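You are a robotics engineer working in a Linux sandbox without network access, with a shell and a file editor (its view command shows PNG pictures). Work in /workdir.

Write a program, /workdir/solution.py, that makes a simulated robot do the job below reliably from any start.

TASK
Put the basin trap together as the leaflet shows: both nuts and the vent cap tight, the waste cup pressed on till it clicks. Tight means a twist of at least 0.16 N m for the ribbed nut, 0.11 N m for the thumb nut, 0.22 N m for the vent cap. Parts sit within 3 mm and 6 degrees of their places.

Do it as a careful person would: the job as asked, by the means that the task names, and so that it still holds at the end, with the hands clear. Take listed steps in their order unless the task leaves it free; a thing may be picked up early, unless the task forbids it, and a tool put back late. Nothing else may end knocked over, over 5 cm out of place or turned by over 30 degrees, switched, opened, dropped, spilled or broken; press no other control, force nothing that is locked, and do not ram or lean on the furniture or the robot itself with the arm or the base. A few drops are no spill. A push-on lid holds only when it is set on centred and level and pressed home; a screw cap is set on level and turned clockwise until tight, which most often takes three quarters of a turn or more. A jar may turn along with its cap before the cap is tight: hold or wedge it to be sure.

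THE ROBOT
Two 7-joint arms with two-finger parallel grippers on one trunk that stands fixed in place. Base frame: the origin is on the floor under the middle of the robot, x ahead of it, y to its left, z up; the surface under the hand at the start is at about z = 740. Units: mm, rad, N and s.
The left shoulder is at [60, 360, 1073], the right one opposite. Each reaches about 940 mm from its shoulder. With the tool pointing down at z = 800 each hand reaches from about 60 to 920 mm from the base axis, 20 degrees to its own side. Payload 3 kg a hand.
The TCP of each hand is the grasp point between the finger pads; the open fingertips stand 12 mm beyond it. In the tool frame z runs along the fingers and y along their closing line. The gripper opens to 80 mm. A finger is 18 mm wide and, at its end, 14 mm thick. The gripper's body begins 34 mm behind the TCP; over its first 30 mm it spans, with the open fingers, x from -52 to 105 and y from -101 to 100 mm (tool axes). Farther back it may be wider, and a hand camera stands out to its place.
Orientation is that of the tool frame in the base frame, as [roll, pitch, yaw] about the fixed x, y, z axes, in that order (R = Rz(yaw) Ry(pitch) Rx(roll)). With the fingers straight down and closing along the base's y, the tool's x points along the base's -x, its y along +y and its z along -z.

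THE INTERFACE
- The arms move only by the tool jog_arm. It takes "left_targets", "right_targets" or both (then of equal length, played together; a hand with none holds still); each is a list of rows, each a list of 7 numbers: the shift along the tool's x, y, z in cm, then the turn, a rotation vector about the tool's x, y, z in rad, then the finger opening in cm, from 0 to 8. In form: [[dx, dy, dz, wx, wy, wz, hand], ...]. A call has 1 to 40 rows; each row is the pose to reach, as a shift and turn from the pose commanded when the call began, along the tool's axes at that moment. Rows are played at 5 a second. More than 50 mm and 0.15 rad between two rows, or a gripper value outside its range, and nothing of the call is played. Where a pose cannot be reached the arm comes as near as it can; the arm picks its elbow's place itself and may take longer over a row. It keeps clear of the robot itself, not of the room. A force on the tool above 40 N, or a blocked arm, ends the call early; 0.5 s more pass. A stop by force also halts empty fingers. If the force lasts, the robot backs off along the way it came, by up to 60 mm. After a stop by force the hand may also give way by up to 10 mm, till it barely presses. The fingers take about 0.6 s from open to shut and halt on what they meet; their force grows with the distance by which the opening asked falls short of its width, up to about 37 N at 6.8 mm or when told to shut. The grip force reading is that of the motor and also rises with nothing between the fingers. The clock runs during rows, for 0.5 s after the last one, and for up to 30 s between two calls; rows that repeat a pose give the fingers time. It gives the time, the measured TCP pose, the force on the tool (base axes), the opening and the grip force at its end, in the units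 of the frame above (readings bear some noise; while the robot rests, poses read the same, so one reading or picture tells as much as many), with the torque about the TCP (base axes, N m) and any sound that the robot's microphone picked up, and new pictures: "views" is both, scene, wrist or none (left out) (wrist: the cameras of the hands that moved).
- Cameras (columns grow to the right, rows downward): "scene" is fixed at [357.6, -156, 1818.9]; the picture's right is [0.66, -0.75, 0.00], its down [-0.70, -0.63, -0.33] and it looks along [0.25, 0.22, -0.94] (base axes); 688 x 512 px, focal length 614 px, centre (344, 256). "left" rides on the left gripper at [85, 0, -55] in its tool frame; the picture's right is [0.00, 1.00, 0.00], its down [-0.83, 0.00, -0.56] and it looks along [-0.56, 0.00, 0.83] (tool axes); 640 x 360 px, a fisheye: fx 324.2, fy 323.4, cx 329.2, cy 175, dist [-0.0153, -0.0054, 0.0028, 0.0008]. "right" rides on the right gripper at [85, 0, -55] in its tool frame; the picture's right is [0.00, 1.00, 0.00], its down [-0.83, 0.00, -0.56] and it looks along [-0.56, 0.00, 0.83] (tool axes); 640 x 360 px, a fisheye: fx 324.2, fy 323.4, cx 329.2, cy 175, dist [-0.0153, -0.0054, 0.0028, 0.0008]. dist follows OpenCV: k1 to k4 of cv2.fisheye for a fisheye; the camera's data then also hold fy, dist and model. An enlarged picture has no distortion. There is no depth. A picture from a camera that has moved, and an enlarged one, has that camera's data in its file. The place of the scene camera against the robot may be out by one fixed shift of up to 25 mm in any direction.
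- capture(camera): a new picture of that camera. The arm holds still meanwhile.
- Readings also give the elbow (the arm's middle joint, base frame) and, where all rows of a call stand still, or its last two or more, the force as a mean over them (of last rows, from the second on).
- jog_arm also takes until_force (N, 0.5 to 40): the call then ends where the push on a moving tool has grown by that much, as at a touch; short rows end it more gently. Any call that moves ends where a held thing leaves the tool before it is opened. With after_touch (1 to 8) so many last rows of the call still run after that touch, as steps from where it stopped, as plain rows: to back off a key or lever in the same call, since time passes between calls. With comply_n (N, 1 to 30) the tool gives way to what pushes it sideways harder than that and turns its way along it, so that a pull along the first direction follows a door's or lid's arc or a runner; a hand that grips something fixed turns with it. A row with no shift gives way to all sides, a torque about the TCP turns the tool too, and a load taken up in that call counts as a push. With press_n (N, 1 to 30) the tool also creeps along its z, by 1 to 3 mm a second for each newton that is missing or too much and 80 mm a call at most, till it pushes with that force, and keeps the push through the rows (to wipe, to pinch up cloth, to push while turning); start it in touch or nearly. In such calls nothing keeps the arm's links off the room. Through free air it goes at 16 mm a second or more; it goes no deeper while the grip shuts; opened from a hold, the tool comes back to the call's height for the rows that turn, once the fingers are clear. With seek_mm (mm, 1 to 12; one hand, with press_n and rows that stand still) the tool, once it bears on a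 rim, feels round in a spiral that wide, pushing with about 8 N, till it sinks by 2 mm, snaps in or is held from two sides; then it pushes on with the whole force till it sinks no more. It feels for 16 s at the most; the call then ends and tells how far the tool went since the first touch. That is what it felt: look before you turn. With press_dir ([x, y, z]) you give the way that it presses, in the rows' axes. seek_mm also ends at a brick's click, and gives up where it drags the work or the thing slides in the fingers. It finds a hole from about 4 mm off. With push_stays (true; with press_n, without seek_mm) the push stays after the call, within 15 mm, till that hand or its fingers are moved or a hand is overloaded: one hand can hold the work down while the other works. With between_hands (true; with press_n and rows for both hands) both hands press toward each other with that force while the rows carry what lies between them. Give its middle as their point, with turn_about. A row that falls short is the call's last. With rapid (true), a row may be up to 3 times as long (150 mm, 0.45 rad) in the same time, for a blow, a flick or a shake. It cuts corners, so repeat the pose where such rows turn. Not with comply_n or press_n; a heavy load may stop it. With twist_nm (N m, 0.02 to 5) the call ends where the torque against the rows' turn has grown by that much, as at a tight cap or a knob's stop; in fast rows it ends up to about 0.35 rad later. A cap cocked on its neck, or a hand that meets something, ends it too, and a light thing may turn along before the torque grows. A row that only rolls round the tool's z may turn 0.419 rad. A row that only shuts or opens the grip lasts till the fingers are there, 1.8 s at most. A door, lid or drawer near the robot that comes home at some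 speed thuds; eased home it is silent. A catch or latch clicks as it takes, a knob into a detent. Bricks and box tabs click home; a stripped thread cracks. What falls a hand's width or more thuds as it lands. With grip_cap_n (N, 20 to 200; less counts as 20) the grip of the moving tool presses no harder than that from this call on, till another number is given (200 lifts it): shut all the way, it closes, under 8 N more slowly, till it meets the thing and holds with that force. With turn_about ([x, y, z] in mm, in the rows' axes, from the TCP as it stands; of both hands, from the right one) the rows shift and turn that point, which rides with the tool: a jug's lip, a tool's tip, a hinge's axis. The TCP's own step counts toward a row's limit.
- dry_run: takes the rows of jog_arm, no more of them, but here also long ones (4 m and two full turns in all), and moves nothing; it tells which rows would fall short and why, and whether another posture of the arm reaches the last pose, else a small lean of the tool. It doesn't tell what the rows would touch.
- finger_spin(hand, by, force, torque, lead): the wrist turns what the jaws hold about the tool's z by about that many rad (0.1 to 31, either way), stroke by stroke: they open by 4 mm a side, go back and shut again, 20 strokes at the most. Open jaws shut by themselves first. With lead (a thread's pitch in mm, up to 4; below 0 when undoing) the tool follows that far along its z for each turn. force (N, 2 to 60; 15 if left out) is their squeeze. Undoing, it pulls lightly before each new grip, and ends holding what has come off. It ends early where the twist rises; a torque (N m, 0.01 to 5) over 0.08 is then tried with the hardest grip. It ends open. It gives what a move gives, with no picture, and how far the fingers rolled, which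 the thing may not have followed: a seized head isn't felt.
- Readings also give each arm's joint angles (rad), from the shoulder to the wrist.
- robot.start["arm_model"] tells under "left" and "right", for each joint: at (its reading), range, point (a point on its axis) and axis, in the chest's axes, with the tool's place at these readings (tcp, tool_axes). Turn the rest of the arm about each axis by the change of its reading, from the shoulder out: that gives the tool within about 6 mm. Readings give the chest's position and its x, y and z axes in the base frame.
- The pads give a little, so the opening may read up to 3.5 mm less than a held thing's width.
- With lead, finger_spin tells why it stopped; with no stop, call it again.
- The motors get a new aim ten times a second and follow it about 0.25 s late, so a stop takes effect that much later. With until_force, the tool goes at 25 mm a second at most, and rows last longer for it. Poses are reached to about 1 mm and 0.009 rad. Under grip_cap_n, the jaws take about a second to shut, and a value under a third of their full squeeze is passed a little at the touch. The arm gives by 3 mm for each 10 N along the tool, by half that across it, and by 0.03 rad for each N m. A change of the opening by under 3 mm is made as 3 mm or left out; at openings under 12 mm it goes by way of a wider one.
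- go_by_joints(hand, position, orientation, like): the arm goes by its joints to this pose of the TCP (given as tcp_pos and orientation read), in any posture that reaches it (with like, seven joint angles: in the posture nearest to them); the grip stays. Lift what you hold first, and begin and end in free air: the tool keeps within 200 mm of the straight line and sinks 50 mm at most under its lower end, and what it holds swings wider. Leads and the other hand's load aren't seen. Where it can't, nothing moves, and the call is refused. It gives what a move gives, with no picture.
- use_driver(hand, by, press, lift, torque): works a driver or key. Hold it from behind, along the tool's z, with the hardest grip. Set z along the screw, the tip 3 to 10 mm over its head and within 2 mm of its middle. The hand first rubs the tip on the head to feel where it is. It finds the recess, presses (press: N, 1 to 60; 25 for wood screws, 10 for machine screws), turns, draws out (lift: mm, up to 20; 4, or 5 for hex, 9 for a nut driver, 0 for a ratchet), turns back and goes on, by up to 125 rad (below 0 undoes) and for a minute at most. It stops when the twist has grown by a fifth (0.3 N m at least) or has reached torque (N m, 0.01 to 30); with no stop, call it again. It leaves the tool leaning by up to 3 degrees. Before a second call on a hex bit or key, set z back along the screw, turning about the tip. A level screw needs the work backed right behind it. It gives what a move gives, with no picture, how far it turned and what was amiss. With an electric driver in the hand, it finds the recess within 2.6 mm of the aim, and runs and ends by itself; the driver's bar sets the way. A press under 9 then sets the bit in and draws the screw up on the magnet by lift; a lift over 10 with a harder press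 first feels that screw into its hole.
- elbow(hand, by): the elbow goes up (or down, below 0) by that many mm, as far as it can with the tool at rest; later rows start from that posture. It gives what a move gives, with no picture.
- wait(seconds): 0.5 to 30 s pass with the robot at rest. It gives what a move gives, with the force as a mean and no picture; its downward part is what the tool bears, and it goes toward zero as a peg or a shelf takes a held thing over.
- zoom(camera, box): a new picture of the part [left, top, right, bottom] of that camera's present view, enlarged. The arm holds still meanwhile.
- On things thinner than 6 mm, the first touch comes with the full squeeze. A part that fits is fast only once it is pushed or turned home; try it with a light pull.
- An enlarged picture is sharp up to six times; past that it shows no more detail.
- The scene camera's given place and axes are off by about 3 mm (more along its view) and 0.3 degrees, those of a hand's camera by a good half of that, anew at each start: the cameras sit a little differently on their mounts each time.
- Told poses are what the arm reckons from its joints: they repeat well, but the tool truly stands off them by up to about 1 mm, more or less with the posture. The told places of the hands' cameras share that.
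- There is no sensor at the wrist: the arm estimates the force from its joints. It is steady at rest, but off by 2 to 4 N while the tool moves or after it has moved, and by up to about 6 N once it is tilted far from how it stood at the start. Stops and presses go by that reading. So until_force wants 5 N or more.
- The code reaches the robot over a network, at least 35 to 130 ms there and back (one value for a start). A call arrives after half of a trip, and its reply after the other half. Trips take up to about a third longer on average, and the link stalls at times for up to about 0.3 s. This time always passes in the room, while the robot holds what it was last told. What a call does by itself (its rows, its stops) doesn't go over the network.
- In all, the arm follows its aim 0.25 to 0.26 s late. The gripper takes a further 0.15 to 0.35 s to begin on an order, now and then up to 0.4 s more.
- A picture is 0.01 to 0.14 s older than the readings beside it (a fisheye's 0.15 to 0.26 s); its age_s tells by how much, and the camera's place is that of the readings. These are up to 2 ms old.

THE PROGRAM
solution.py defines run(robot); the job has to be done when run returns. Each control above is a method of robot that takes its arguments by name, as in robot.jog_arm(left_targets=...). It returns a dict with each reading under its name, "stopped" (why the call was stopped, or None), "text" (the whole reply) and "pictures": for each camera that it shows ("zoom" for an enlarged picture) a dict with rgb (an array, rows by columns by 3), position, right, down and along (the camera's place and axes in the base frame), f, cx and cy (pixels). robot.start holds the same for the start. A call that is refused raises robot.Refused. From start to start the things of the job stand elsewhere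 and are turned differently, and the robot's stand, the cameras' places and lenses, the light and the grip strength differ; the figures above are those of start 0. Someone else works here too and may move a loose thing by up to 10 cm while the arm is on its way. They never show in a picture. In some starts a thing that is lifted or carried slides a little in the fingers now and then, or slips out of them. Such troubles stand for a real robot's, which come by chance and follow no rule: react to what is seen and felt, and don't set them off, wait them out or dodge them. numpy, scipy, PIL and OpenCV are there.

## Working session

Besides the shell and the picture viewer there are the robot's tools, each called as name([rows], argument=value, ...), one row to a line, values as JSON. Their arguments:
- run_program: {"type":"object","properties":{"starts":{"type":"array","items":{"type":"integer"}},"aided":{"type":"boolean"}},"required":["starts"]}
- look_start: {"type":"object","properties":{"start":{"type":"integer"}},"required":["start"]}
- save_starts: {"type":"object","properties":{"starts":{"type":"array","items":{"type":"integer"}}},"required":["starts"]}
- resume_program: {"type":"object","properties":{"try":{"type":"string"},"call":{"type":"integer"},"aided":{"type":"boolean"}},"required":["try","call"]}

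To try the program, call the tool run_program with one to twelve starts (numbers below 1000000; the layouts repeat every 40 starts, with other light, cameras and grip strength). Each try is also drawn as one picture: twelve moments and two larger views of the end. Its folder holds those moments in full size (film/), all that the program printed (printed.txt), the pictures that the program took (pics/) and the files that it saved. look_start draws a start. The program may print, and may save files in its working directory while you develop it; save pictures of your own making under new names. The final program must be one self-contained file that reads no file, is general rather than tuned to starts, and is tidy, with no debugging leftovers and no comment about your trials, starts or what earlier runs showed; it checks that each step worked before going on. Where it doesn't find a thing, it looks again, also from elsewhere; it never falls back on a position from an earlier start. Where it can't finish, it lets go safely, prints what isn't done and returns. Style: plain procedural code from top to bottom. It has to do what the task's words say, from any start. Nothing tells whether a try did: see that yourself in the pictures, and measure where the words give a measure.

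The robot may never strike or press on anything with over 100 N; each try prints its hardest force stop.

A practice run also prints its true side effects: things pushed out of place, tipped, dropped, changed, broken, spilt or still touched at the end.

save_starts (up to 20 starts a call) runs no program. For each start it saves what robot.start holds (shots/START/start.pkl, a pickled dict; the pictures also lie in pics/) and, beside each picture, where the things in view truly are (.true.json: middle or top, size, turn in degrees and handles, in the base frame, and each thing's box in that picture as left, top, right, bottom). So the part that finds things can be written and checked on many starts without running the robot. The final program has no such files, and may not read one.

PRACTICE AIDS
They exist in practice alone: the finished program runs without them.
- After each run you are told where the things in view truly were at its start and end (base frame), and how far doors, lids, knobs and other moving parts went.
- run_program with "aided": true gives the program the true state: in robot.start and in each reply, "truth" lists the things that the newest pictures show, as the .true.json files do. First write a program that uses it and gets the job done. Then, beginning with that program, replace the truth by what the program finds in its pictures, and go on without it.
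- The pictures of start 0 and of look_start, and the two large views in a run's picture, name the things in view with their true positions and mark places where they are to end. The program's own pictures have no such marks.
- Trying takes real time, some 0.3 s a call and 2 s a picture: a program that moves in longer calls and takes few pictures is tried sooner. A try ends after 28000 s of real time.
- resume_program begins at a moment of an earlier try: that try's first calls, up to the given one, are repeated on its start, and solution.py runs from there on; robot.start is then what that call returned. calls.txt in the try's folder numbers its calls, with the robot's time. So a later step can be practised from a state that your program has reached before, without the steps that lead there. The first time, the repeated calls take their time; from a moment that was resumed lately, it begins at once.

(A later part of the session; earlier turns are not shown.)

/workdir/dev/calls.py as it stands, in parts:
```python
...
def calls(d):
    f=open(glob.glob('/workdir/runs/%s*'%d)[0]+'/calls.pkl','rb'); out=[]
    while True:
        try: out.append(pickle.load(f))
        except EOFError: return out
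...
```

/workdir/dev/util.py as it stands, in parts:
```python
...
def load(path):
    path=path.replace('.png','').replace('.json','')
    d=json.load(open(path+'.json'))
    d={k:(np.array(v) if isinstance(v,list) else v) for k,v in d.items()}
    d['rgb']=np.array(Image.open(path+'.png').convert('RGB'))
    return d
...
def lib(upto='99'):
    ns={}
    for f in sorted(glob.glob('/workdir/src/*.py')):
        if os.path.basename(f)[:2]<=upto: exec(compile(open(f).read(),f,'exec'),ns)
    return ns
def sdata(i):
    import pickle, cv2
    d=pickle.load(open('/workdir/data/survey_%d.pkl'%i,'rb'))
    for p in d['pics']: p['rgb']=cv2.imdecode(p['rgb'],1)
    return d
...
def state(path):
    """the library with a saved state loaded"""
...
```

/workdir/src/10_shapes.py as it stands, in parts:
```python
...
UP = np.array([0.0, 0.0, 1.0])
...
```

```bash
cd /workdir; sed -n '/== mount ring/,$p' runs/039_start53/log.txt | cut -c1-400 | head -44; python3 - <<'EOF'
import pickle,numpy as np
np.set_printoptions(suppress=True,precision=2,linewidth=200)
f=open('/workdir/runs/039_start53/calls.pkl','rb'); C=[]
while True:
    try: C.append(pickle.load(f))
    except EOFError: break
for c in C[-18:-8]:
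    k=c[3]; r=c[4]; rows=k.get('left_targets')
    print(c[0],c[1],c[2],None if rows is None else (len(rows),np.array(rows[0]),np.array(rows[-1])),r.get('left_tcp_pos'),r.get('left_joint angles'),r.get('stopped'))
EOF
```

```text
[152 t426] == mount ring
[155 t432]   FIT 36 aim_at ring [711.49 356.36 756.54] d(tool) [ 0.6 -0.1  0.5] tilt [ 0.1 -0.1] up 0 share 0.98 sup 77 col 0.96  true [712.0, 356.0, 759.0] tilt 0
[156 t433] take<fetch  l [725.3 370.7 783.6] w 15.8 F [ 0.9 -0.6  0.9]  
[157 t435] take<fetch  l [725.7 370.6 769.4] w 15.8 F [-1.  -0.7  1.1] {'until_force': 5} ['TOUCH']
[158 t436] take<fetch  l [725.5 370.8 770.6] w 15.8 F [-0.9 -0.8  0.5]  
[159 t438] take<fetch  l [725.4 371.  770.7] w 5.5 F [ 0.  -0.3  1.2]  
[160 t440] take<fetch  l [725.3 370.9 795.9] w 5.5 F [ 1.8 -0.7  0. ]  
[162 t445]   FIT 37 check_load ring [731.69 -69.38 925.93] d(tool) [1.3 0.1 0.2] tilt [-0.3  0.9] up 5 share 0.98 sup 53 col 0.91  true [732.0, -70.0, 929.0] tilt 5
[163 t445]   FIT 38 set_on vent [739.43 -74.42 885.5 ] d(tool) [ 0.1  0.2 -0.5] tilt [-0.   6.2] up 0 share 0.86 sup 44  
[164 t448] set_on<mount  l [746.4 -58.7 906.6] w 5.5 F [ 2.4 -1.5  2.1]  
[165 t449] set_on<mount  l [746.4 -58.8 906.7] w 5.5 F [ 2.4 -1.5  2. ]  ['left hand out of reach, approached as far as the arm can: row 1 (row 1: the arm is stretched; short by 4.0 mm and 0.0 rad)']
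[166 t450] set_on<mount  l [748.9 -58.2 901.4] w 5.5 F [ 1.5 -1.5  1.3]  
[167 t451] set_on<mount  l [748.8 -58.1 901. ] w 5.5 F [ 1.4 -1.7  1.3] {'until_force': 6} ['left hand out of reach, approached as far as the arm can: row 1 (row 1: the arm is stretched; short by 5.0 mm and 0.0 rad)']
[168 t452] set_on<mount  l [749.1 -56.9 901.3] w 5.5 F [ 1.2 -1.9  0.7]  
[169 t454] let_go<set_on  l [749.  -57.  900.9] w 16.5 F [ 1.8 -2.2  0.3]  
[170 t456] let_go<set_on  l [747.5 -55.8 935.8] w 16.5 F [ 0.7 -0.8 -0.2]  
[170 t456] == in_place left ring
[173 t463] raise_elbow<travel elbow l [736.1 -72.2 917. ] w 79.9 F [ 0.6 -0.8  1.5] {'by': 200} ['left hand out of reach, approached as far as the arm can: row 1']
[174 t463]   FIT 39 in_place ring [740.   -74.79 867.57] d(tool) [-0.3  0.5 -0.6] tilt [0.2 0.2] up 0 share 0.94 sup 47 col 0.91  true [741.0, -74.0, 870.0] tilt 0
[174 t463]   -> True
[174 t463] == mount seat
[176 t465] park<travel  l [729.2 -63.7 936.4] w 79.9 F [ 1.1 -0.6 -0.2]  ['left hand out of reach, approached as far as the arm can: row 1 (row 1: joint 4 at its end (1 is at the shoulder); short by 16.0 mm and 0.017 rad)']
[176 t465] !! TROUBLE in mount the left hand did not get through: out of reach
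[176 t465] == mount seat
[178 t467] park<travel  l [728.8 -61.2 947.6] w 79.9 F [ 1.4 -0.8  0.7]  ['left hand out of reach, approached as far as the arm can: row 1 (row 1: joint 4 at its end (1 is at the shoulder); short by 22.0 mm and 0.052 rad)']
[178 t467] !! TROUBLE in mount the left hand did not get through: out of reach
[178 t467] == mount seat
[180 t469] park<travel  l [727.3 -60.1 955.3] w 79.9 F [ 2.1 -1.3  0.8]  ['left hand out of reach, approached as far as the arm can: row 1 (row 1: joint 4 at its end (1 is at the shoulder); short by 23.0 mm and 0.052 rad)']
[180 t469] !! TROUBLE in mount the left hand did not get through: out of reach
[180 t469] == mount seat
[182 t470] park<travel  l [727.1 -58.1 963.5] w 79.9 F [ 1.7 -1.8  0.9]  ['left hand out of reach, approached as far as the arm can: row 1 (row 1: joint 4 at its end (1 is at the shoulder); short by 23.0 mm and 0.035 rad)']
[182 t470] !! TROUBLE in mount the left hand did not get through: out of reach
[182 t470] == mount seat
[184 t472] park<travel  l [726.3 -55.6 969.7] w 79.9 F [ 2.  -2.4  0.8]  ['left hand out of reach, approached as far as the arm can: row 1 (row 1: joint 4 at its end (1 is at the shoulder); short by 22.0 mm and 0.052 rad)']
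[184 t472] !! TROUBLE in mount the left hand did not get through: out of reach
[184 t472] == mount seat
[186 t474] park<travel  l [725.4 -54.5 976.4] w 79.9 F [ 1.8 -3.2  0.6]  ['left hand out of reach, approached as far as the arm can: row 1 (row 1: joint 4 at its end (1 is at the shoulder); short by 22.0 mm and 0.052 rad)']
[186 t474] !! TROUBLE in mount the left hand did not get through: out of reach
[186 t474] == mount seat
[188 t476] park<travel  l [724.6 -52.8 983.5] w 79.9 F [ 1.6 -2.5  0. ]  ['left hand out of reach, approached as far as the arm can: row 1 (row 1: joint 4 at its end (1 is at the shoulder); short by 22.0 mm and 0.052 rad)']
[188 t476] !! TROUBLE in mount the left hand did not get through: out of reach
[188 t476] == mount seat
[190 t478] park<travel  l [723.6 -50.6 989.8] w 79.9 F [ 0.5 -2.7  0.6]  ['left hand out of reach, approached as far as the arm can: row 1 (row 1: joint 4 at its end (1 is at the shoulder); short by 22.0 mm and 0.052 rad)']
[190 t478] !! TROUBLE in mount the left hand did not get through: out of reach
177 jog_arm park<travel (1, array([ 0.  , -0.  , -1.03,  0.  ,  0.  ,  0.  ,  8.  ]), array([ 0.  , -0.  , -1.03,  0.  ,  0.  ,  0.  ,  8.  ])) [729.7, -62.9, 947.2] [0.487, 1.471, 1.784, 0.129, -1.77, 1.7, -0.712] None
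178 jog_arm park<travel (31, array([ 2.17, -0.98, -0.39,  0.  , -0.  , -0.05,  8.  ]), array([ 57.09, -24.9 , -17.48,  -0.  ,  -0.  ,  -1.33,   8.  ])) [728.8, -61.2, 947.6] [0.501, 1.466, 1.782, 0.103, -1.77, 1.698, -0.723] None
179 jog_arm park<travel (1, array([ 0.  , -0.  , -0.68,  0.  ,  0.  ,  0.  ,  8.  ]), array([ 0.  , -0.  , -0.68,  0.  ,  0.  ,  0.  ,  8.  ])) [728.5, -61.3, 954.2] [0.494, 1.459, 1.778, 0.115, -1.765, 1.709, -0.717] None
180 jog_arm park<travel (31, array([ 2.19, -0.95, -0.67,  0.  , -0.  , -0.05,  8.  ]), array([ 56.86, -24.89, -16.74,  -0.  ,  -0.  ,  -1.33,   8.  ])) [727.3, -60.1, 955.3] [0.508, 1.454, 1.777, 0.091, -1.765, 1.709, -0.721] None
181 jog_arm park<travel (1, array([ 0.  , -0.  , -0.65,  0.  ,  0.  ,  0.  ,  8.  ]), array([ 0.  , -0.  , -0.65,  0.  ,  0.  ,  0.  ,  8.  ])) [727.6, -59.7, 961.5] [0.501, 1.447, 1.773, 0.101, -1.761, 1.717, -0.716] None
182 jog_arm park<travel (31, array([ 2.18, -0.94, -0.65, -0.  , -0.  , -0.05,  8.  ]), array([ 56.93, -24.23, -16.06,  -0.  ,  -0.  ,  -1.32,   8.  ])) [727.1, -58.1, 963.5] [0.492, 1.443, 1.773, 0.117, -1.758, 1.731, -0.702] None
183 jog_arm park<travel (1, array([ 0.01, -0.  , -0.61,  0.  ,  0.  ,  0.  ,  8.  ]), array([ 0.01, -0.  , -0.61,  0.  ,  0.  ,  0.  ,  8.  ])) [726.6, -58.1, 968.9] [0.485, 1.438, 1.772, 0.127, -1.754, 1.74, -0.696] None
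184 jog_arm park<travel (31, array([ 2.19, -0.9 , -0.61,  0.  , -0.  , -0.05,  8.  ]), array([ 57.03, -23.9 , -14.71,   0.  ,  -0.01,  -1.31,   8.  ])) [726.3, -55.6, 969.7] [0.496, 1.429, 1.707, 0.103, -1.691, 1.737, -0.709] None
185 jog_arm park<travel (1, array([ 0.01, -0.  , -0.59,  0.  ,  0.  ,  0.  ,  8.  ]), array([ 0.01, -0.  , -0.59,  0.  ,  0.  ,  0.  ,  8.  ])) [725.6, -56.1, 975.5] [0.49, 1.422, 1.705, 0.113, -1.688, 1.745, -0.705] None
186 jog_arm park<travel (31, array([ 2.19, -0.89, -0.57,  0.  , -0.  , -0.05,  8.  ]), array([ 56.77, -23.87, -14.1 ,   0.  ,  -0.01,  -1.31,   8.  ])) [725.4, -54.5, 976.4] [0.496, 1.419, 1.703, 0.101, -1.688, 1.747, -0.702] None
```

```bash
cd /workdir; python3 - <<'EOF'
import pickle,numpy as np,glob,sys
sys.path.insert(0,'dev')
from util import *
np.set_printoptions(suppress=True,precision=2,linewidth=200)
def calls(d):
    f=open(d+'/calls.pkl','rb'); C=[]
    while True:
        try: C.append(pickle.load(f))
        except EOFError: return C
L=state('039_start53/state_174.pkl')
m=L['ARMS']['left']['model']; print(m['range'])
for j4 in np.arange(0.0,0.7,0.1):
    q=np.array([[0,0.5,0,j4,0,1,0]]); p=L['chain']('left',q)[0][0]; print(round(j4,1),np.linalg.norm(p[5]-p[0]).round(1),end='; ')
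print()
for c in calls('runs/039_start53'):
    r=c[4]
    if 160<=c[0]<=177: print(c[0],c[1],c[2],r.get('left_tcp_pos'),r.get('left_joint angles'),r.get('stopped'))
for d in sorted(glob.glob('runs/03[789]*')):
    C=calls(d); out=[]
    for h in ('left','right'):
        J=np.array([c[4][h+'_joint angles'] for c in C if h+'_joint angles' in c[4]]); out.append((h,J[:,3].min(),(J[:,3]<0.4).sum()))
    print(d,out)
EOF
```

```text
[[-2.86  2.86]
 [-1.73  1.73]
 [-2.86  2.86]
 [ 0.1   3.04]
 [-2.86  2.86]
 [-0.58  3.12]
 [-3.65  2.08]]
0.0 700.1; 0.1 707.5; 0.2 713.1; 0.3 717.0; 0.4 719.1; 0.5 719.4; 0.6 717.9; 
160 jog_arm take<fetch [725.3, 370.9, 795.9] [-0.065, 0.738, 0.052, 1.731, -0.065, 0.674, -0.77] None
161 jog_arm travel<set_on [742.2, -54.4, 942.0] [0.559, 1.082, 0.031, 0.702, -0.14, 1.363, 0.047] None
164 jog_arm set_on<mount [746.4, -58.7, 906.6] [0.569, 1.288, 0.016, 0.415, -0.12, 1.45, 0.038] None
165 jog_arm set_on<mount [746.4, -58.8, 906.7] [0.569, 1.288, 0.016, 0.415, -0.12, 1.45, 0.038] None
166 jog_arm set_on<mount [748.9, -58.2, 901.4] [0.567, 1.269, 0.012, 0.464, -0.117, 1.415, 0.031] None
167 jog_arm set_on<mount [748.8, -58.1, 901.0] [0.567, 1.269, 0.012, 0.464, -0.117, 1.415, 0.031] None
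168 jog_arm set_on<mount [749.1, -56.9, 901.3] [0.559, 1.237, -0.028, 0.518, 0.0, 1.389, 0.0] None
169 jog_arm let_go<set_on [749.0, -57.0, 900.9] [0.559, 1.239, -0.026, 0.517, 0.0, 1.391, 0.0] None
170 jog_arm let_go<set_on [747.5, -55.8, 935.8] [0.557, 1.22, -0.026, 0.464, 0.0, 1.461, -0.002] None
171 jog_arm travel<in_place [743.8, -53.4, 946.1] [0.553, 1.306, -0.024, 0.279, -0.002, 1.56, -0.002] None
172 jog_arm travel<in_place [736.0, -72.3, 917.3] [0.564, 1.349, 0.037, 0.274, -0.037, 1.517, -0.785] None
173 elbow raise_elbow<travel [736.1, -72.2, 917.0] [0.401, 1.553, 1.909, 0.297, -1.892, 1.684, -0.675] None
175 jog_arm park<travel [736.0, -72.8, 924.2] [0.391, 1.546, 1.906, 0.316, -1.885, 1.696, -0.668] None
176 jog_arm park<travel [729.2, -63.7, 936.4] [0.499, 1.484, 1.789, 0.11, -1.777, 1.684, -0.717] None
177 jog_arm park<travel [729.7, -62.9, 947.2] [0.487, 1.471, 1.784, 0.129, -1.77, 1.7, -0.712] None
runs/037_start47 [('left', np.float64(0.635), np.int64(0)), ('right', np.float64(0.651), np.int64(0))]
runs/037_start50 [('left', np.float64(0.667), np.int64(0)), ('right', np.float64(0.663), np.int64(0))]
runs/038_start42 [('left', np.float64(0.651), np.int64(0)), ('right', np.float64(0.668), np.int64(0))]
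runs/038_start45 [('left', np.float64(0.681), np.int64(0)), ('right', np.float64(0.648), np.int64(0))]
runs/038_start46 [('left', np.float64(0.639), np.int64(0)), ('right', np.float64(0.646), np.int64(0))]
runs/038_start48 [('left', np.float64(0.646), np.int64(0)), ('right', np.float64(0.611), np.int64(0))]
runs/038_start49 [('left', np.float64(0.634), np.int64(0)), ('right', np.float64(0.651), np.int64(0))]
runs/038_start51 [('left', np.float64(0.63), np.int64(0)), ('right', np.float64(0.642), np.int64(0))]
runs/039_start41 [('left', np.float64(0.66), np.int64(0)), ('right', np.float64(0.632), np.int64(0))]
runs/039_start44 [('left', np.float64(0.632), np.int64(0)), ('right', np.float64(0.637), np.int64(0))]
runs/039_start52 [('left', np.float64(0.656), np.int64(0)), ('right', np.float64(0.634), np.int64(0))]
runs/039_start53 [('left', np.float64(0.091), np.int64(23)), ('right', np.float64(0.583), np.int64(0))]
runs/039_start54 [('left', np.float64(0.691), np.int64(0)), ('right', np.float64(0.656), np.int64(0))]
runs/039_start55 [('left', np.float64(0.621), np.int64(0)), ('right', np.float64(0.642), np.int64(0))]
runs/039_start56 [('left', np.float64(0.667), np.int64(0)), ('right', np.float64(0.637), np.int64(0))]
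runs/039_start59 [('left', np.float64(0.641), np.int64(0)), ('right', np.float64(0.667), np.int64(0))]
runs/039_start83 [('left', np.float64(0.632), np.int64(0)), ('right', np.float64(0.658), np.int64(0))]
runs/039_start98 [('left', np.float64(0.361), np.int64(2)), ('right', np.float64(0.634), np.int64(0))]
```

```bash
cd /workdir; cat dev/t_grip.py | head -40; python3 - <<'EOF'
import pickle,numpy as np,glob,sys
sys.path.insert(0,'dev')
from util import *
L=state('039_start53/state_174.pkl'); UP=L['UP']
import json
for i in range(20):
    tr=sdata(i)
    F=pickle.load(open('data/fixtures.pkl','rb'))
    m=np.array(F[i]['trap'][0]) if isinstance(F[i],dict) else None
    if i==0: print(F[0])
    row=[]
    for hand in ('left','right'):
        for dy,z in ((45,909),(45,976),(-45,898),(-45,945)):
            row.append(float(L['within_reach'](hand,np.r_[m[0],m[1]+dy,z],L['tool_axes'](0))[1]))
    print(i,m[:2],np.round(row))
EOF
```

```text
import sys,time,pickle; sys.path.insert(0,'dev')
from util import *; import cv2
L=lib('80'); globals().update(L)
np.set_printoptions(suppress=True,linewidth=220,precision=2)
class R: start=pickle.load(open('shots/11/start.pkl','rb'))
read_start(R)
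FX=pickle.load(open('data/fixtures.pkl','rb'))
def fake_take(robot,name,g):
    print('[bring %s %s lean %.2f'%(name,g.hand,-np.arcsin(g.axes[2,0])),end=' '); ARMS[g.hand]['holds']=hold_of(name,g.at,g.axes); del PARTS[name]
def fake_put(robot,d):
    a=ARMS[d.hand]; h,a['holds']=a['holds'],None; foot=d.at+d.axes@h['foot']; ax=d.axes@h['axis']
    print('->',foot.round(),'tilt %.2f]'%tilt_of(ax),end=' '); PARTS[h['name']]=np.r_[foot[:2],740],UP
def fake_push(robot,place):
    if PUSHED: return False
    PUSHED.append('leaflet'); m,yaw=FIXTURES['leaflet']; sg=np.sign(((place-m)@turn(UP*yaw))[1]); p=placed('leaflet',[0,sg*-120,0]); a=-sg*60/300
    FIXTURES['leaflet']=p+turn(UP*a)@(m-p),yaw+a; print('[push]',end=' '); return True
L['push_leaflet']=fake_push; L['take']=fake_take; L['put_down']=fake_put
def setup(i):
    d=sdata(i); T={NAMES[k]:t for k,t in d['truth'].items()}
    views=[as_view(p,p['at'],p['axes'],80) for p in d['pics']]; FIXTURES.update(FX[i]); PARTS.clear(); PUSHED.clear()
    BARE[:] = from_above(views, ['table'], TABLE) > 0.6
    for n in STEPS: PARTS[n]=np.r_[T[n]['centre'][:2],T[n]['foot_top_z'][0]],UP
    PARTS['inlet'], PARTS['vent'] = ((rim, UP) for rim in placed('trap', [(0, 45, 125), (0, -45, 145)]))
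if __name__=='__main__':
  for i in [int(a) for a in sys.argv[1:]]:
    setup(i); t0=time.time()
    print(i,FIXTURES['trap'][0][:2],end=': ')
    for cur in STEPS: make_handy(None,cur)
    for cur in STEPS:
        g=straight_grip(cur,*PARTS[cur],PARTS)
        if not g:
            if not bring(None,cur,PARTS): print('[%s NO WAY]'%cur,end=' ')
        else:
            h,at,ax,_=g; j,_=elbow_up(h,at[None],ax[None]); sp=within_reach(h,at[None],ax[None])[1]; rm=room(arm_points(h,j,tool_points(open_for(cur)+4)),heights(PARTS,[cur]),PARTS[cur][0][2])
            print('%s:%s%s'%(cur[:4],h[0],'' if rm[0]>=9 and sp[0]>15 else '(room %d spare %d)'%(rm[0],sp[0])),end=' ')
        if cur=='thumb':
            for h in ARMS: ARMS[h]['joints']=elbow_up(h,*[x[None] for x in resting_pose(h)])[0][0]
            for hand,holder in (('right','left'),('left','right')):
                w=easiest(over_neck(hand,'thumb',PARTS)) and side_holds(holder,hand)
                if w: print('(holder %s %d ways, dir %s)'%(holder,len(w),w[0][1][:,2]),end=' '); break
{'trap': (array([690.,  71., 740.]), np.float64(0.0)), 'board': (array([654., 368., 740.]), np.float64(-0.4537856055185257)), 'leaflet': (array([966.,   5., 740.]), np.float64(0.13962634015954636))}
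0 [690.  71.] [130. 122.  94.  89.  17.   9.  68.  64.]
1 [591. -79.] [145. 136.  88.  84. 183. 173. 226. 220.]
2 [537. -28.] [218. 208. 162. 158. 198. 188. 250. 244.]
3 [591. -79.] [145. 136.  88.  84. 183. 173. 226. 220.]
4 [687. -31.] [ 90.  82.  43.  39.  76.  68. 118. 114.]
5 [591. 119.] [240. 229. 203. 198.  60.  52. 121. 117.]
6 [639.  23.] [157. 148. 113. 109.  86.  78. 136. 132.]
7 [ 537. -229.] [ 82.  74.  13.  10. 297. 285. 322. 315.]
8 [690. -28.] [ 89.  81.  42.  38.  72.  64. 115. 110.]
9 [540. -28.] [216. 206. 160. 155. 196. 186. 247. 242.]
10 [489. -79.] [223. 213. 160. 155. 267. 256. 317. 310.]
11 [591.  71.] [221. 211. 179. 174.  93.  85. 150. 146.]
12 [639. -25.] [134. 126.  85.  81. 114. 105. 159. 155.]
13 [738. -28.] [46. 39.  2. -1. 31. 23. 71. 67.]
14 [642. -28.] [130. 122.  81.  77. 113. 104. 158. 153.]
15 [687.  71.] [133. 124.  96.  92.  19.  12.  71.  67.]
16 [591.  71.] [221. 211. 179. 174.  93.  85. 150. 146.]
17 [588. -28.] [176. 167. 124. 119. 157. 148. 206. 201.]
18 [786.  71.] [ 40.  33.   8.   4. -62. -68. -15. -19.]
19 [639. 122.] [195. 186. 162. 157.  23.  16.  81.  77.]
```

```bash
cd /workdir; for d in runs/039_start59 runs/039_start44 runs/039_start53; do echo "### $d"; grep -n -B3 -A3 -E "stopped: (force|the force)|above 40|40 N|exceed" $d/log.txt | cut -c1-330 | head -24; done; grep -h "in_place cap" runs/039_start56/log.txt | cut -c1-200;  grep -h "in_place" runs/03[789]*/log.txt | grep FIT | awk '{for(i=1;i<=NF;i++) if($i=="up"){print $6,$(i+1)}}' | sort | uniq -c | awk '$3>=2'
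```

```text
### runs/039_start59
66-[103 t246] spin<set_on finger_spin l [640.4 165.8 888.2] w 64.6 F [-1.  -1.3  1.1] {'by': 3, 'torque': 0.3, 'lead': 3} ['fingers rolled: 3.002', 'strokes: 2']
67-[104 t248] let_go<set_on  l [640.3 165.8 888.2] w 77.5 F [-1.  -1.4  1.2]  
68-[105 t249] let_go<set_on  l [640.1 166.4 922.5] w 77.5 F [-1.  -1.8  0.8]  
69:[109 t261] screw_tight<finish  l [641.2 164.9 886.3] w 65.7 F [-1.1 -0.8  0.6] {'until_force': 5} ['stopped in row 18 (left hand): the force on the tool passed its limit at 40 N (the readings are from after the stop); the commanded pose is now the measured one']
70-[110 t263] screw_tight<finish  l [641.1 164.9 886.2] w 50.2 F [-1.4 -0.6  0.7]  
71-[111 t329] spin<screw_tight finger_spin l [640.2 165.9 885.9] w 64.6 F [0.7 0.4 1.1] {'by': 20, 'torque': 0.3} ['fingers rolled: 14.87', 'strokes: 7', 'stopped: the twist at the wrist rose to the torque asked for']
72-[112 t330] screw_tight<finish  l [640.2 165.9 885.9] w 64.6 F [0.6 0.4 1.1]  
### runs/039_start44
126-[177 t460]   FIT 34 aim_at cap [ 683.04 -221.07  739.87] d(tool) [ 2.2 -0.5  0.1] tilt [-0.2  0.1] up 0 share 0.98 sup 43 col 0.91  true [684.0, -222.0, 761.0] tilt 0
127-[178 t462] take<fetch  r [ 683.5 -222.1  799.1] w 60.1 F [ 0.  -0.8  2.8]  
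128-[179 t464] take<fetch  r [ 684.1 -221.8  774.6] w 60.1 F [ 1.2 -0.2  3.3] {'until_force': 8} 
129:[180 t465] take<fetch  r [ 684.3 -222.6  775. ] w 45.4 F [-0.1  0.   2. ]  ['stopped in row 4 (right hand): the force on the tool passed its limit at 40 N (the readings are from after the stop); the commanded pose is now the measured one']
130-[181 t466] take<fetch  r [ 683.1 -222.   799.2] w 45.0 F [-0.1  0.8 -0.5]  
131-[184 t471]   FIT 35 check_load cap [690.66 -72.55 946.3 ] d(tool) [ 0.  -1.2  0.9] tilt [-0.  0.] up 0 share 0.98 sup 27 col 0.94  true [691.0, -74.0, 968.0] tilt 0
132-[185 t471]   FIT 36 set_on seat [689.52 -74.49 871.69] d(tool) [ 1.8 -0.1 -1. ] tilt [-0.1  0. ] up 0 share 0.75 sup 21 col 0.70  true [690.0, -75.0, 883.0] tilt 0
### runs/039_start53
43-[76 t195]   FIT 17 aim_at thumb [ 709.71 -207.97  741.68] d(tool) [1.9 1.8 2.9] tilt [-17.3   0.3] up 0 share 0.63 sup 8 col 0.81 
44-[77 t197] take<bring  r [ 704.1 -211.6  775.8] w 38.7 F [-0.1  1.6  1.2]  
45-[78 t198] take<bring  r [ 704.9 -212.   761.4] w 38.7 F [-0.4  1.7  1.5] {'until_force': 8} 
46:[79 t199] take<bring  r [ 704.8 -212.3  763.3] w 21.6 F [-0.1  1.   3.8]  ['stopped in row 3 (right hand): the force on the tool passed its limit at 40 N (the readings are from after the stop); the commanded pose is now the measured one']
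47-[80 t201] take<bring  r [ 705.1 -212.4  785.6] w 0.0 F [-0.3  0.8  0.6]  
48-[80 t201] !! TROUBLE in bring the thumb nut slipped out of the fingers
49-[80 t201] !! TROUBLE in make_handy the thumb nut slipped out of the fingers
[199 t557]   FIT 37 in_place cap [591.72  26.56 875.69] d(tool) [ 0.8  0.1 -2.7] tilt [ 5.5 -0.9] up 5 share 0.75 sup 1 col 0.91  true [590.0, 25.0, 893.0] tilt 0
[211 t587]   FIT 44 in_place cap [591.53  26.72 874.58] d(tool) [ 1.  -0.  -1.6] tilt [ 1.9 -0.6] up 2 share 0.82 sup 3 col 0.93  true [590.0, 25.0, 894.0] tilt 0
      1 cap 2
      1 cap 5
      2 gasket 5
      3 gasket 7
      1 washer 7
      3 washer 8
```

```bash
cd /workdir; cat > /tmp/t.py <<'EOF'
import sys; sys.path.insert(0,'dev')
from util import *
import pickle,cv2,glob
L=lib(); UP=L['UP']
np.set_printoptions(suppress=True,precision=1,linewidth=200)
for f in sorted(glob.glob('runs/03[7-9]*/fit_*.pkl')):
    d=pickle.load(open(f,'rb'))
    if d['who']!='in_place': continue
    t=np.degrees(L['tilt_of'](d['out'][1]))
    if not(t>1.4 or d['name']=='cap' or d['out'][2]<0.76): continue
    p=dict(d['pic']); p['rgb']=cv2.imdecode(p['rgb'],1); p['hidden']=cv2.imdecode(p['hidden'],0)
    k=dict(d['k'],tilt=0)
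    o=L['fit_part'](p,d['name'],d['foot'],d['axis'],d['sideways'],**k)
    print(f[5:],'level',o.foot-d['foot'],'%.2f %.0f'%(o.share,o.support),'free',d['out'][0]-d['foot'],'%.2f %.0f'%d['out'][2:], t.round(1), d['true'] and d['true']['tilt'])
EOF
timeout 550 python3 /tmp/t.py
```

```text
037_start47/fit_040_cap.pkl level [-0.  -0.7  0.2] 0.99 32 free [ 0.1 -0.7  0.1] 0.99 32 0.2 0
037_start50/fit_038_cap.pkl level [-0.3  0.1 -0.2] 0.99 34 free [-0.2  0.3 -0.3] 0.99 35 0.2 0
038_start42/fit_048_cap.pkl level [-0.2 -0.1 -0.3] 0.99 32 free [-0.2 -0.2 -0.2] 0.99 32 0.2 0
038_start45/fit_021_nut.pkl level [ 0.  -0.1 -0.4] 0.70 20 free [ 0.3 -0.6 -0.6] 0.76 24 0.8 0
038_start45/fit_037_cap.pkl level [-0.1  0.7  0.7] 0.90 23 free [-0.1  0.6  0.7] 0.90 23 0.1 0
038_start45/fit_045_gasket.pkl level [2.1 1.5 4.9] 0.46 -31 free [2.  0.5 3. ] 0.92 58 5.3 5
038_start46/fit_019_washer.pkl level [-0.4 -0.6  2. ] 0.56 -12 free [-1.  -0.9  2.4] 0.92 44 8.1 8
038_start46/fit_050_nut.pkl level [-0.2  0.1 -0.6] 0.79 30 free [-0.1 -0.3 -0.7] 0.75 23 0.6 0
038_start46/fit_066_cap.pkl level [-0.3  0.6  0.3] 0.98 30 free [-0.3  0.6  0.3] 0.98 31 0.1 0
038_start48/fit_039_cap.pkl level [-0.   0.  -0.2] 0.98 31 free [-0.2 -0.  -0.1] 0.98 31 0.2 0
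038_start49/fit_038_cap.pkl level [-0.4  0.2  0. ] 0.98 32 free [-0.3  0.1  0.1] 0.98 32 0.3 0
038_start49/fit_046_gasket.pkl level [ 1.6 -5.6 -2. ] 0.45 -37 free [ 1.8 -0.7  3. ] 0.96 67 5.2 5
038_start51/fit_018_washer.pkl level [-0.1  0.7 -7.2] 0.70 10 free [-1.1  3.  -5.2] 0.73 8 8.4 15
038_start51/fit_067_cap.pkl level [-0.3  0.7  0.4] 0.97 28 free [-0.5  0.9  0.5] 0.97 28 0.2 0
039_start41/fit_018_washer.pkl level [-0.3  1.5 -5.9] 0.61 -2 free [-0.4  3.1 -5. ] 0.71 4 7.4 17
039_start41/fit_045_washer.pkl level [-0.4  1.5 -5.5] 0.59 -3 free [-0.6  2.8 -5.2] 0.71 5 7.6 17
039_start41/fit_173_cap.pkl level [-0.2  0.5  0.9] 0.99 32 free [-0.1  0.6  0.9] 0.98 32 0.1 0
039_start44/fit_037_cap.pkl level [-0.8  0.3  0.1] 0.99 32 free [-1.   0.5  0. ] 0.99 34 0.3 0
039_start52/fit_045_cap.pkl level [-0.4 -0.3 -0.2] 0.99 33 free [-0.5 -0.2 -0.2] 0.99 33 0.1 0
039_start54/fit_037_cap.pkl level [-0.2 -0.1 -0. ] 0.99 34 free [-0. -0. -0.] 0.99 34 0.2 0
039_start55/fit_047_cap.pkl level [-0.2  0.7  0.7] 0.95 26 free [-0.2  0.8  0.7] 0.95 27 0.1 0
039_start56/fit_021_nut.pkl level [-0.1 -0.4 -0.1] 0.75 25 free [-0.  -0.7 -0.2] 0.75 23 0.5 0
039_start56/fit_037_cap.pkl level [-0.3  0.7  0.8] 0.91 8 free [-0.1  0.8  2.7] 0.75 1 5.4 0
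039_start56/fit_044_cap.pkl level [-0.3  0.6  0.7] 0.89 4 free [-0.2  1.   1.6] 0.82 3 1.9 0
039_start59/fit_037_cap.pkl level [-0.3  0.4  0.2] 0.99 32 free [-0.3  0.4  0.3] 0.99 33 0.1 0
039_start83/fit_038_cap.pkl level [-0.1  0.6 -0.3] 0.99 33 free [ 0.   0.7 -0.3] 0.99 33 0.2 0
039_start98/fit_024_nut.pkl level [-0.  -0.1 -0.4] 0.74 27 free [ 0.3 -0.5 -0.6] 0.75 23 0.8 0
039_start98/fit_042_cap.pkl level [-0.2  0.7  0.5] 0.89 26 free [-0.2  0.7  0.5] 0.89 27 0.0 0
039_start98/fit_050_gasket.pkl level [1.6 4.8 1.9] 0.50 -21 free [1.6 4.2 3.2] 0.98 78 6.8 7
039_start98/fit_089_gasket.pkl level [1.5 4.7 1.9] 0.50 -22 free [1.6 4.  3.1] 0.98 79 6.9 7
039_start98/fit_128_gasket.pkl level [1.7 4.5 2.1] 0.52 -17 free [1.7 3.8 3.3] 0.98 78 6.8 7
```

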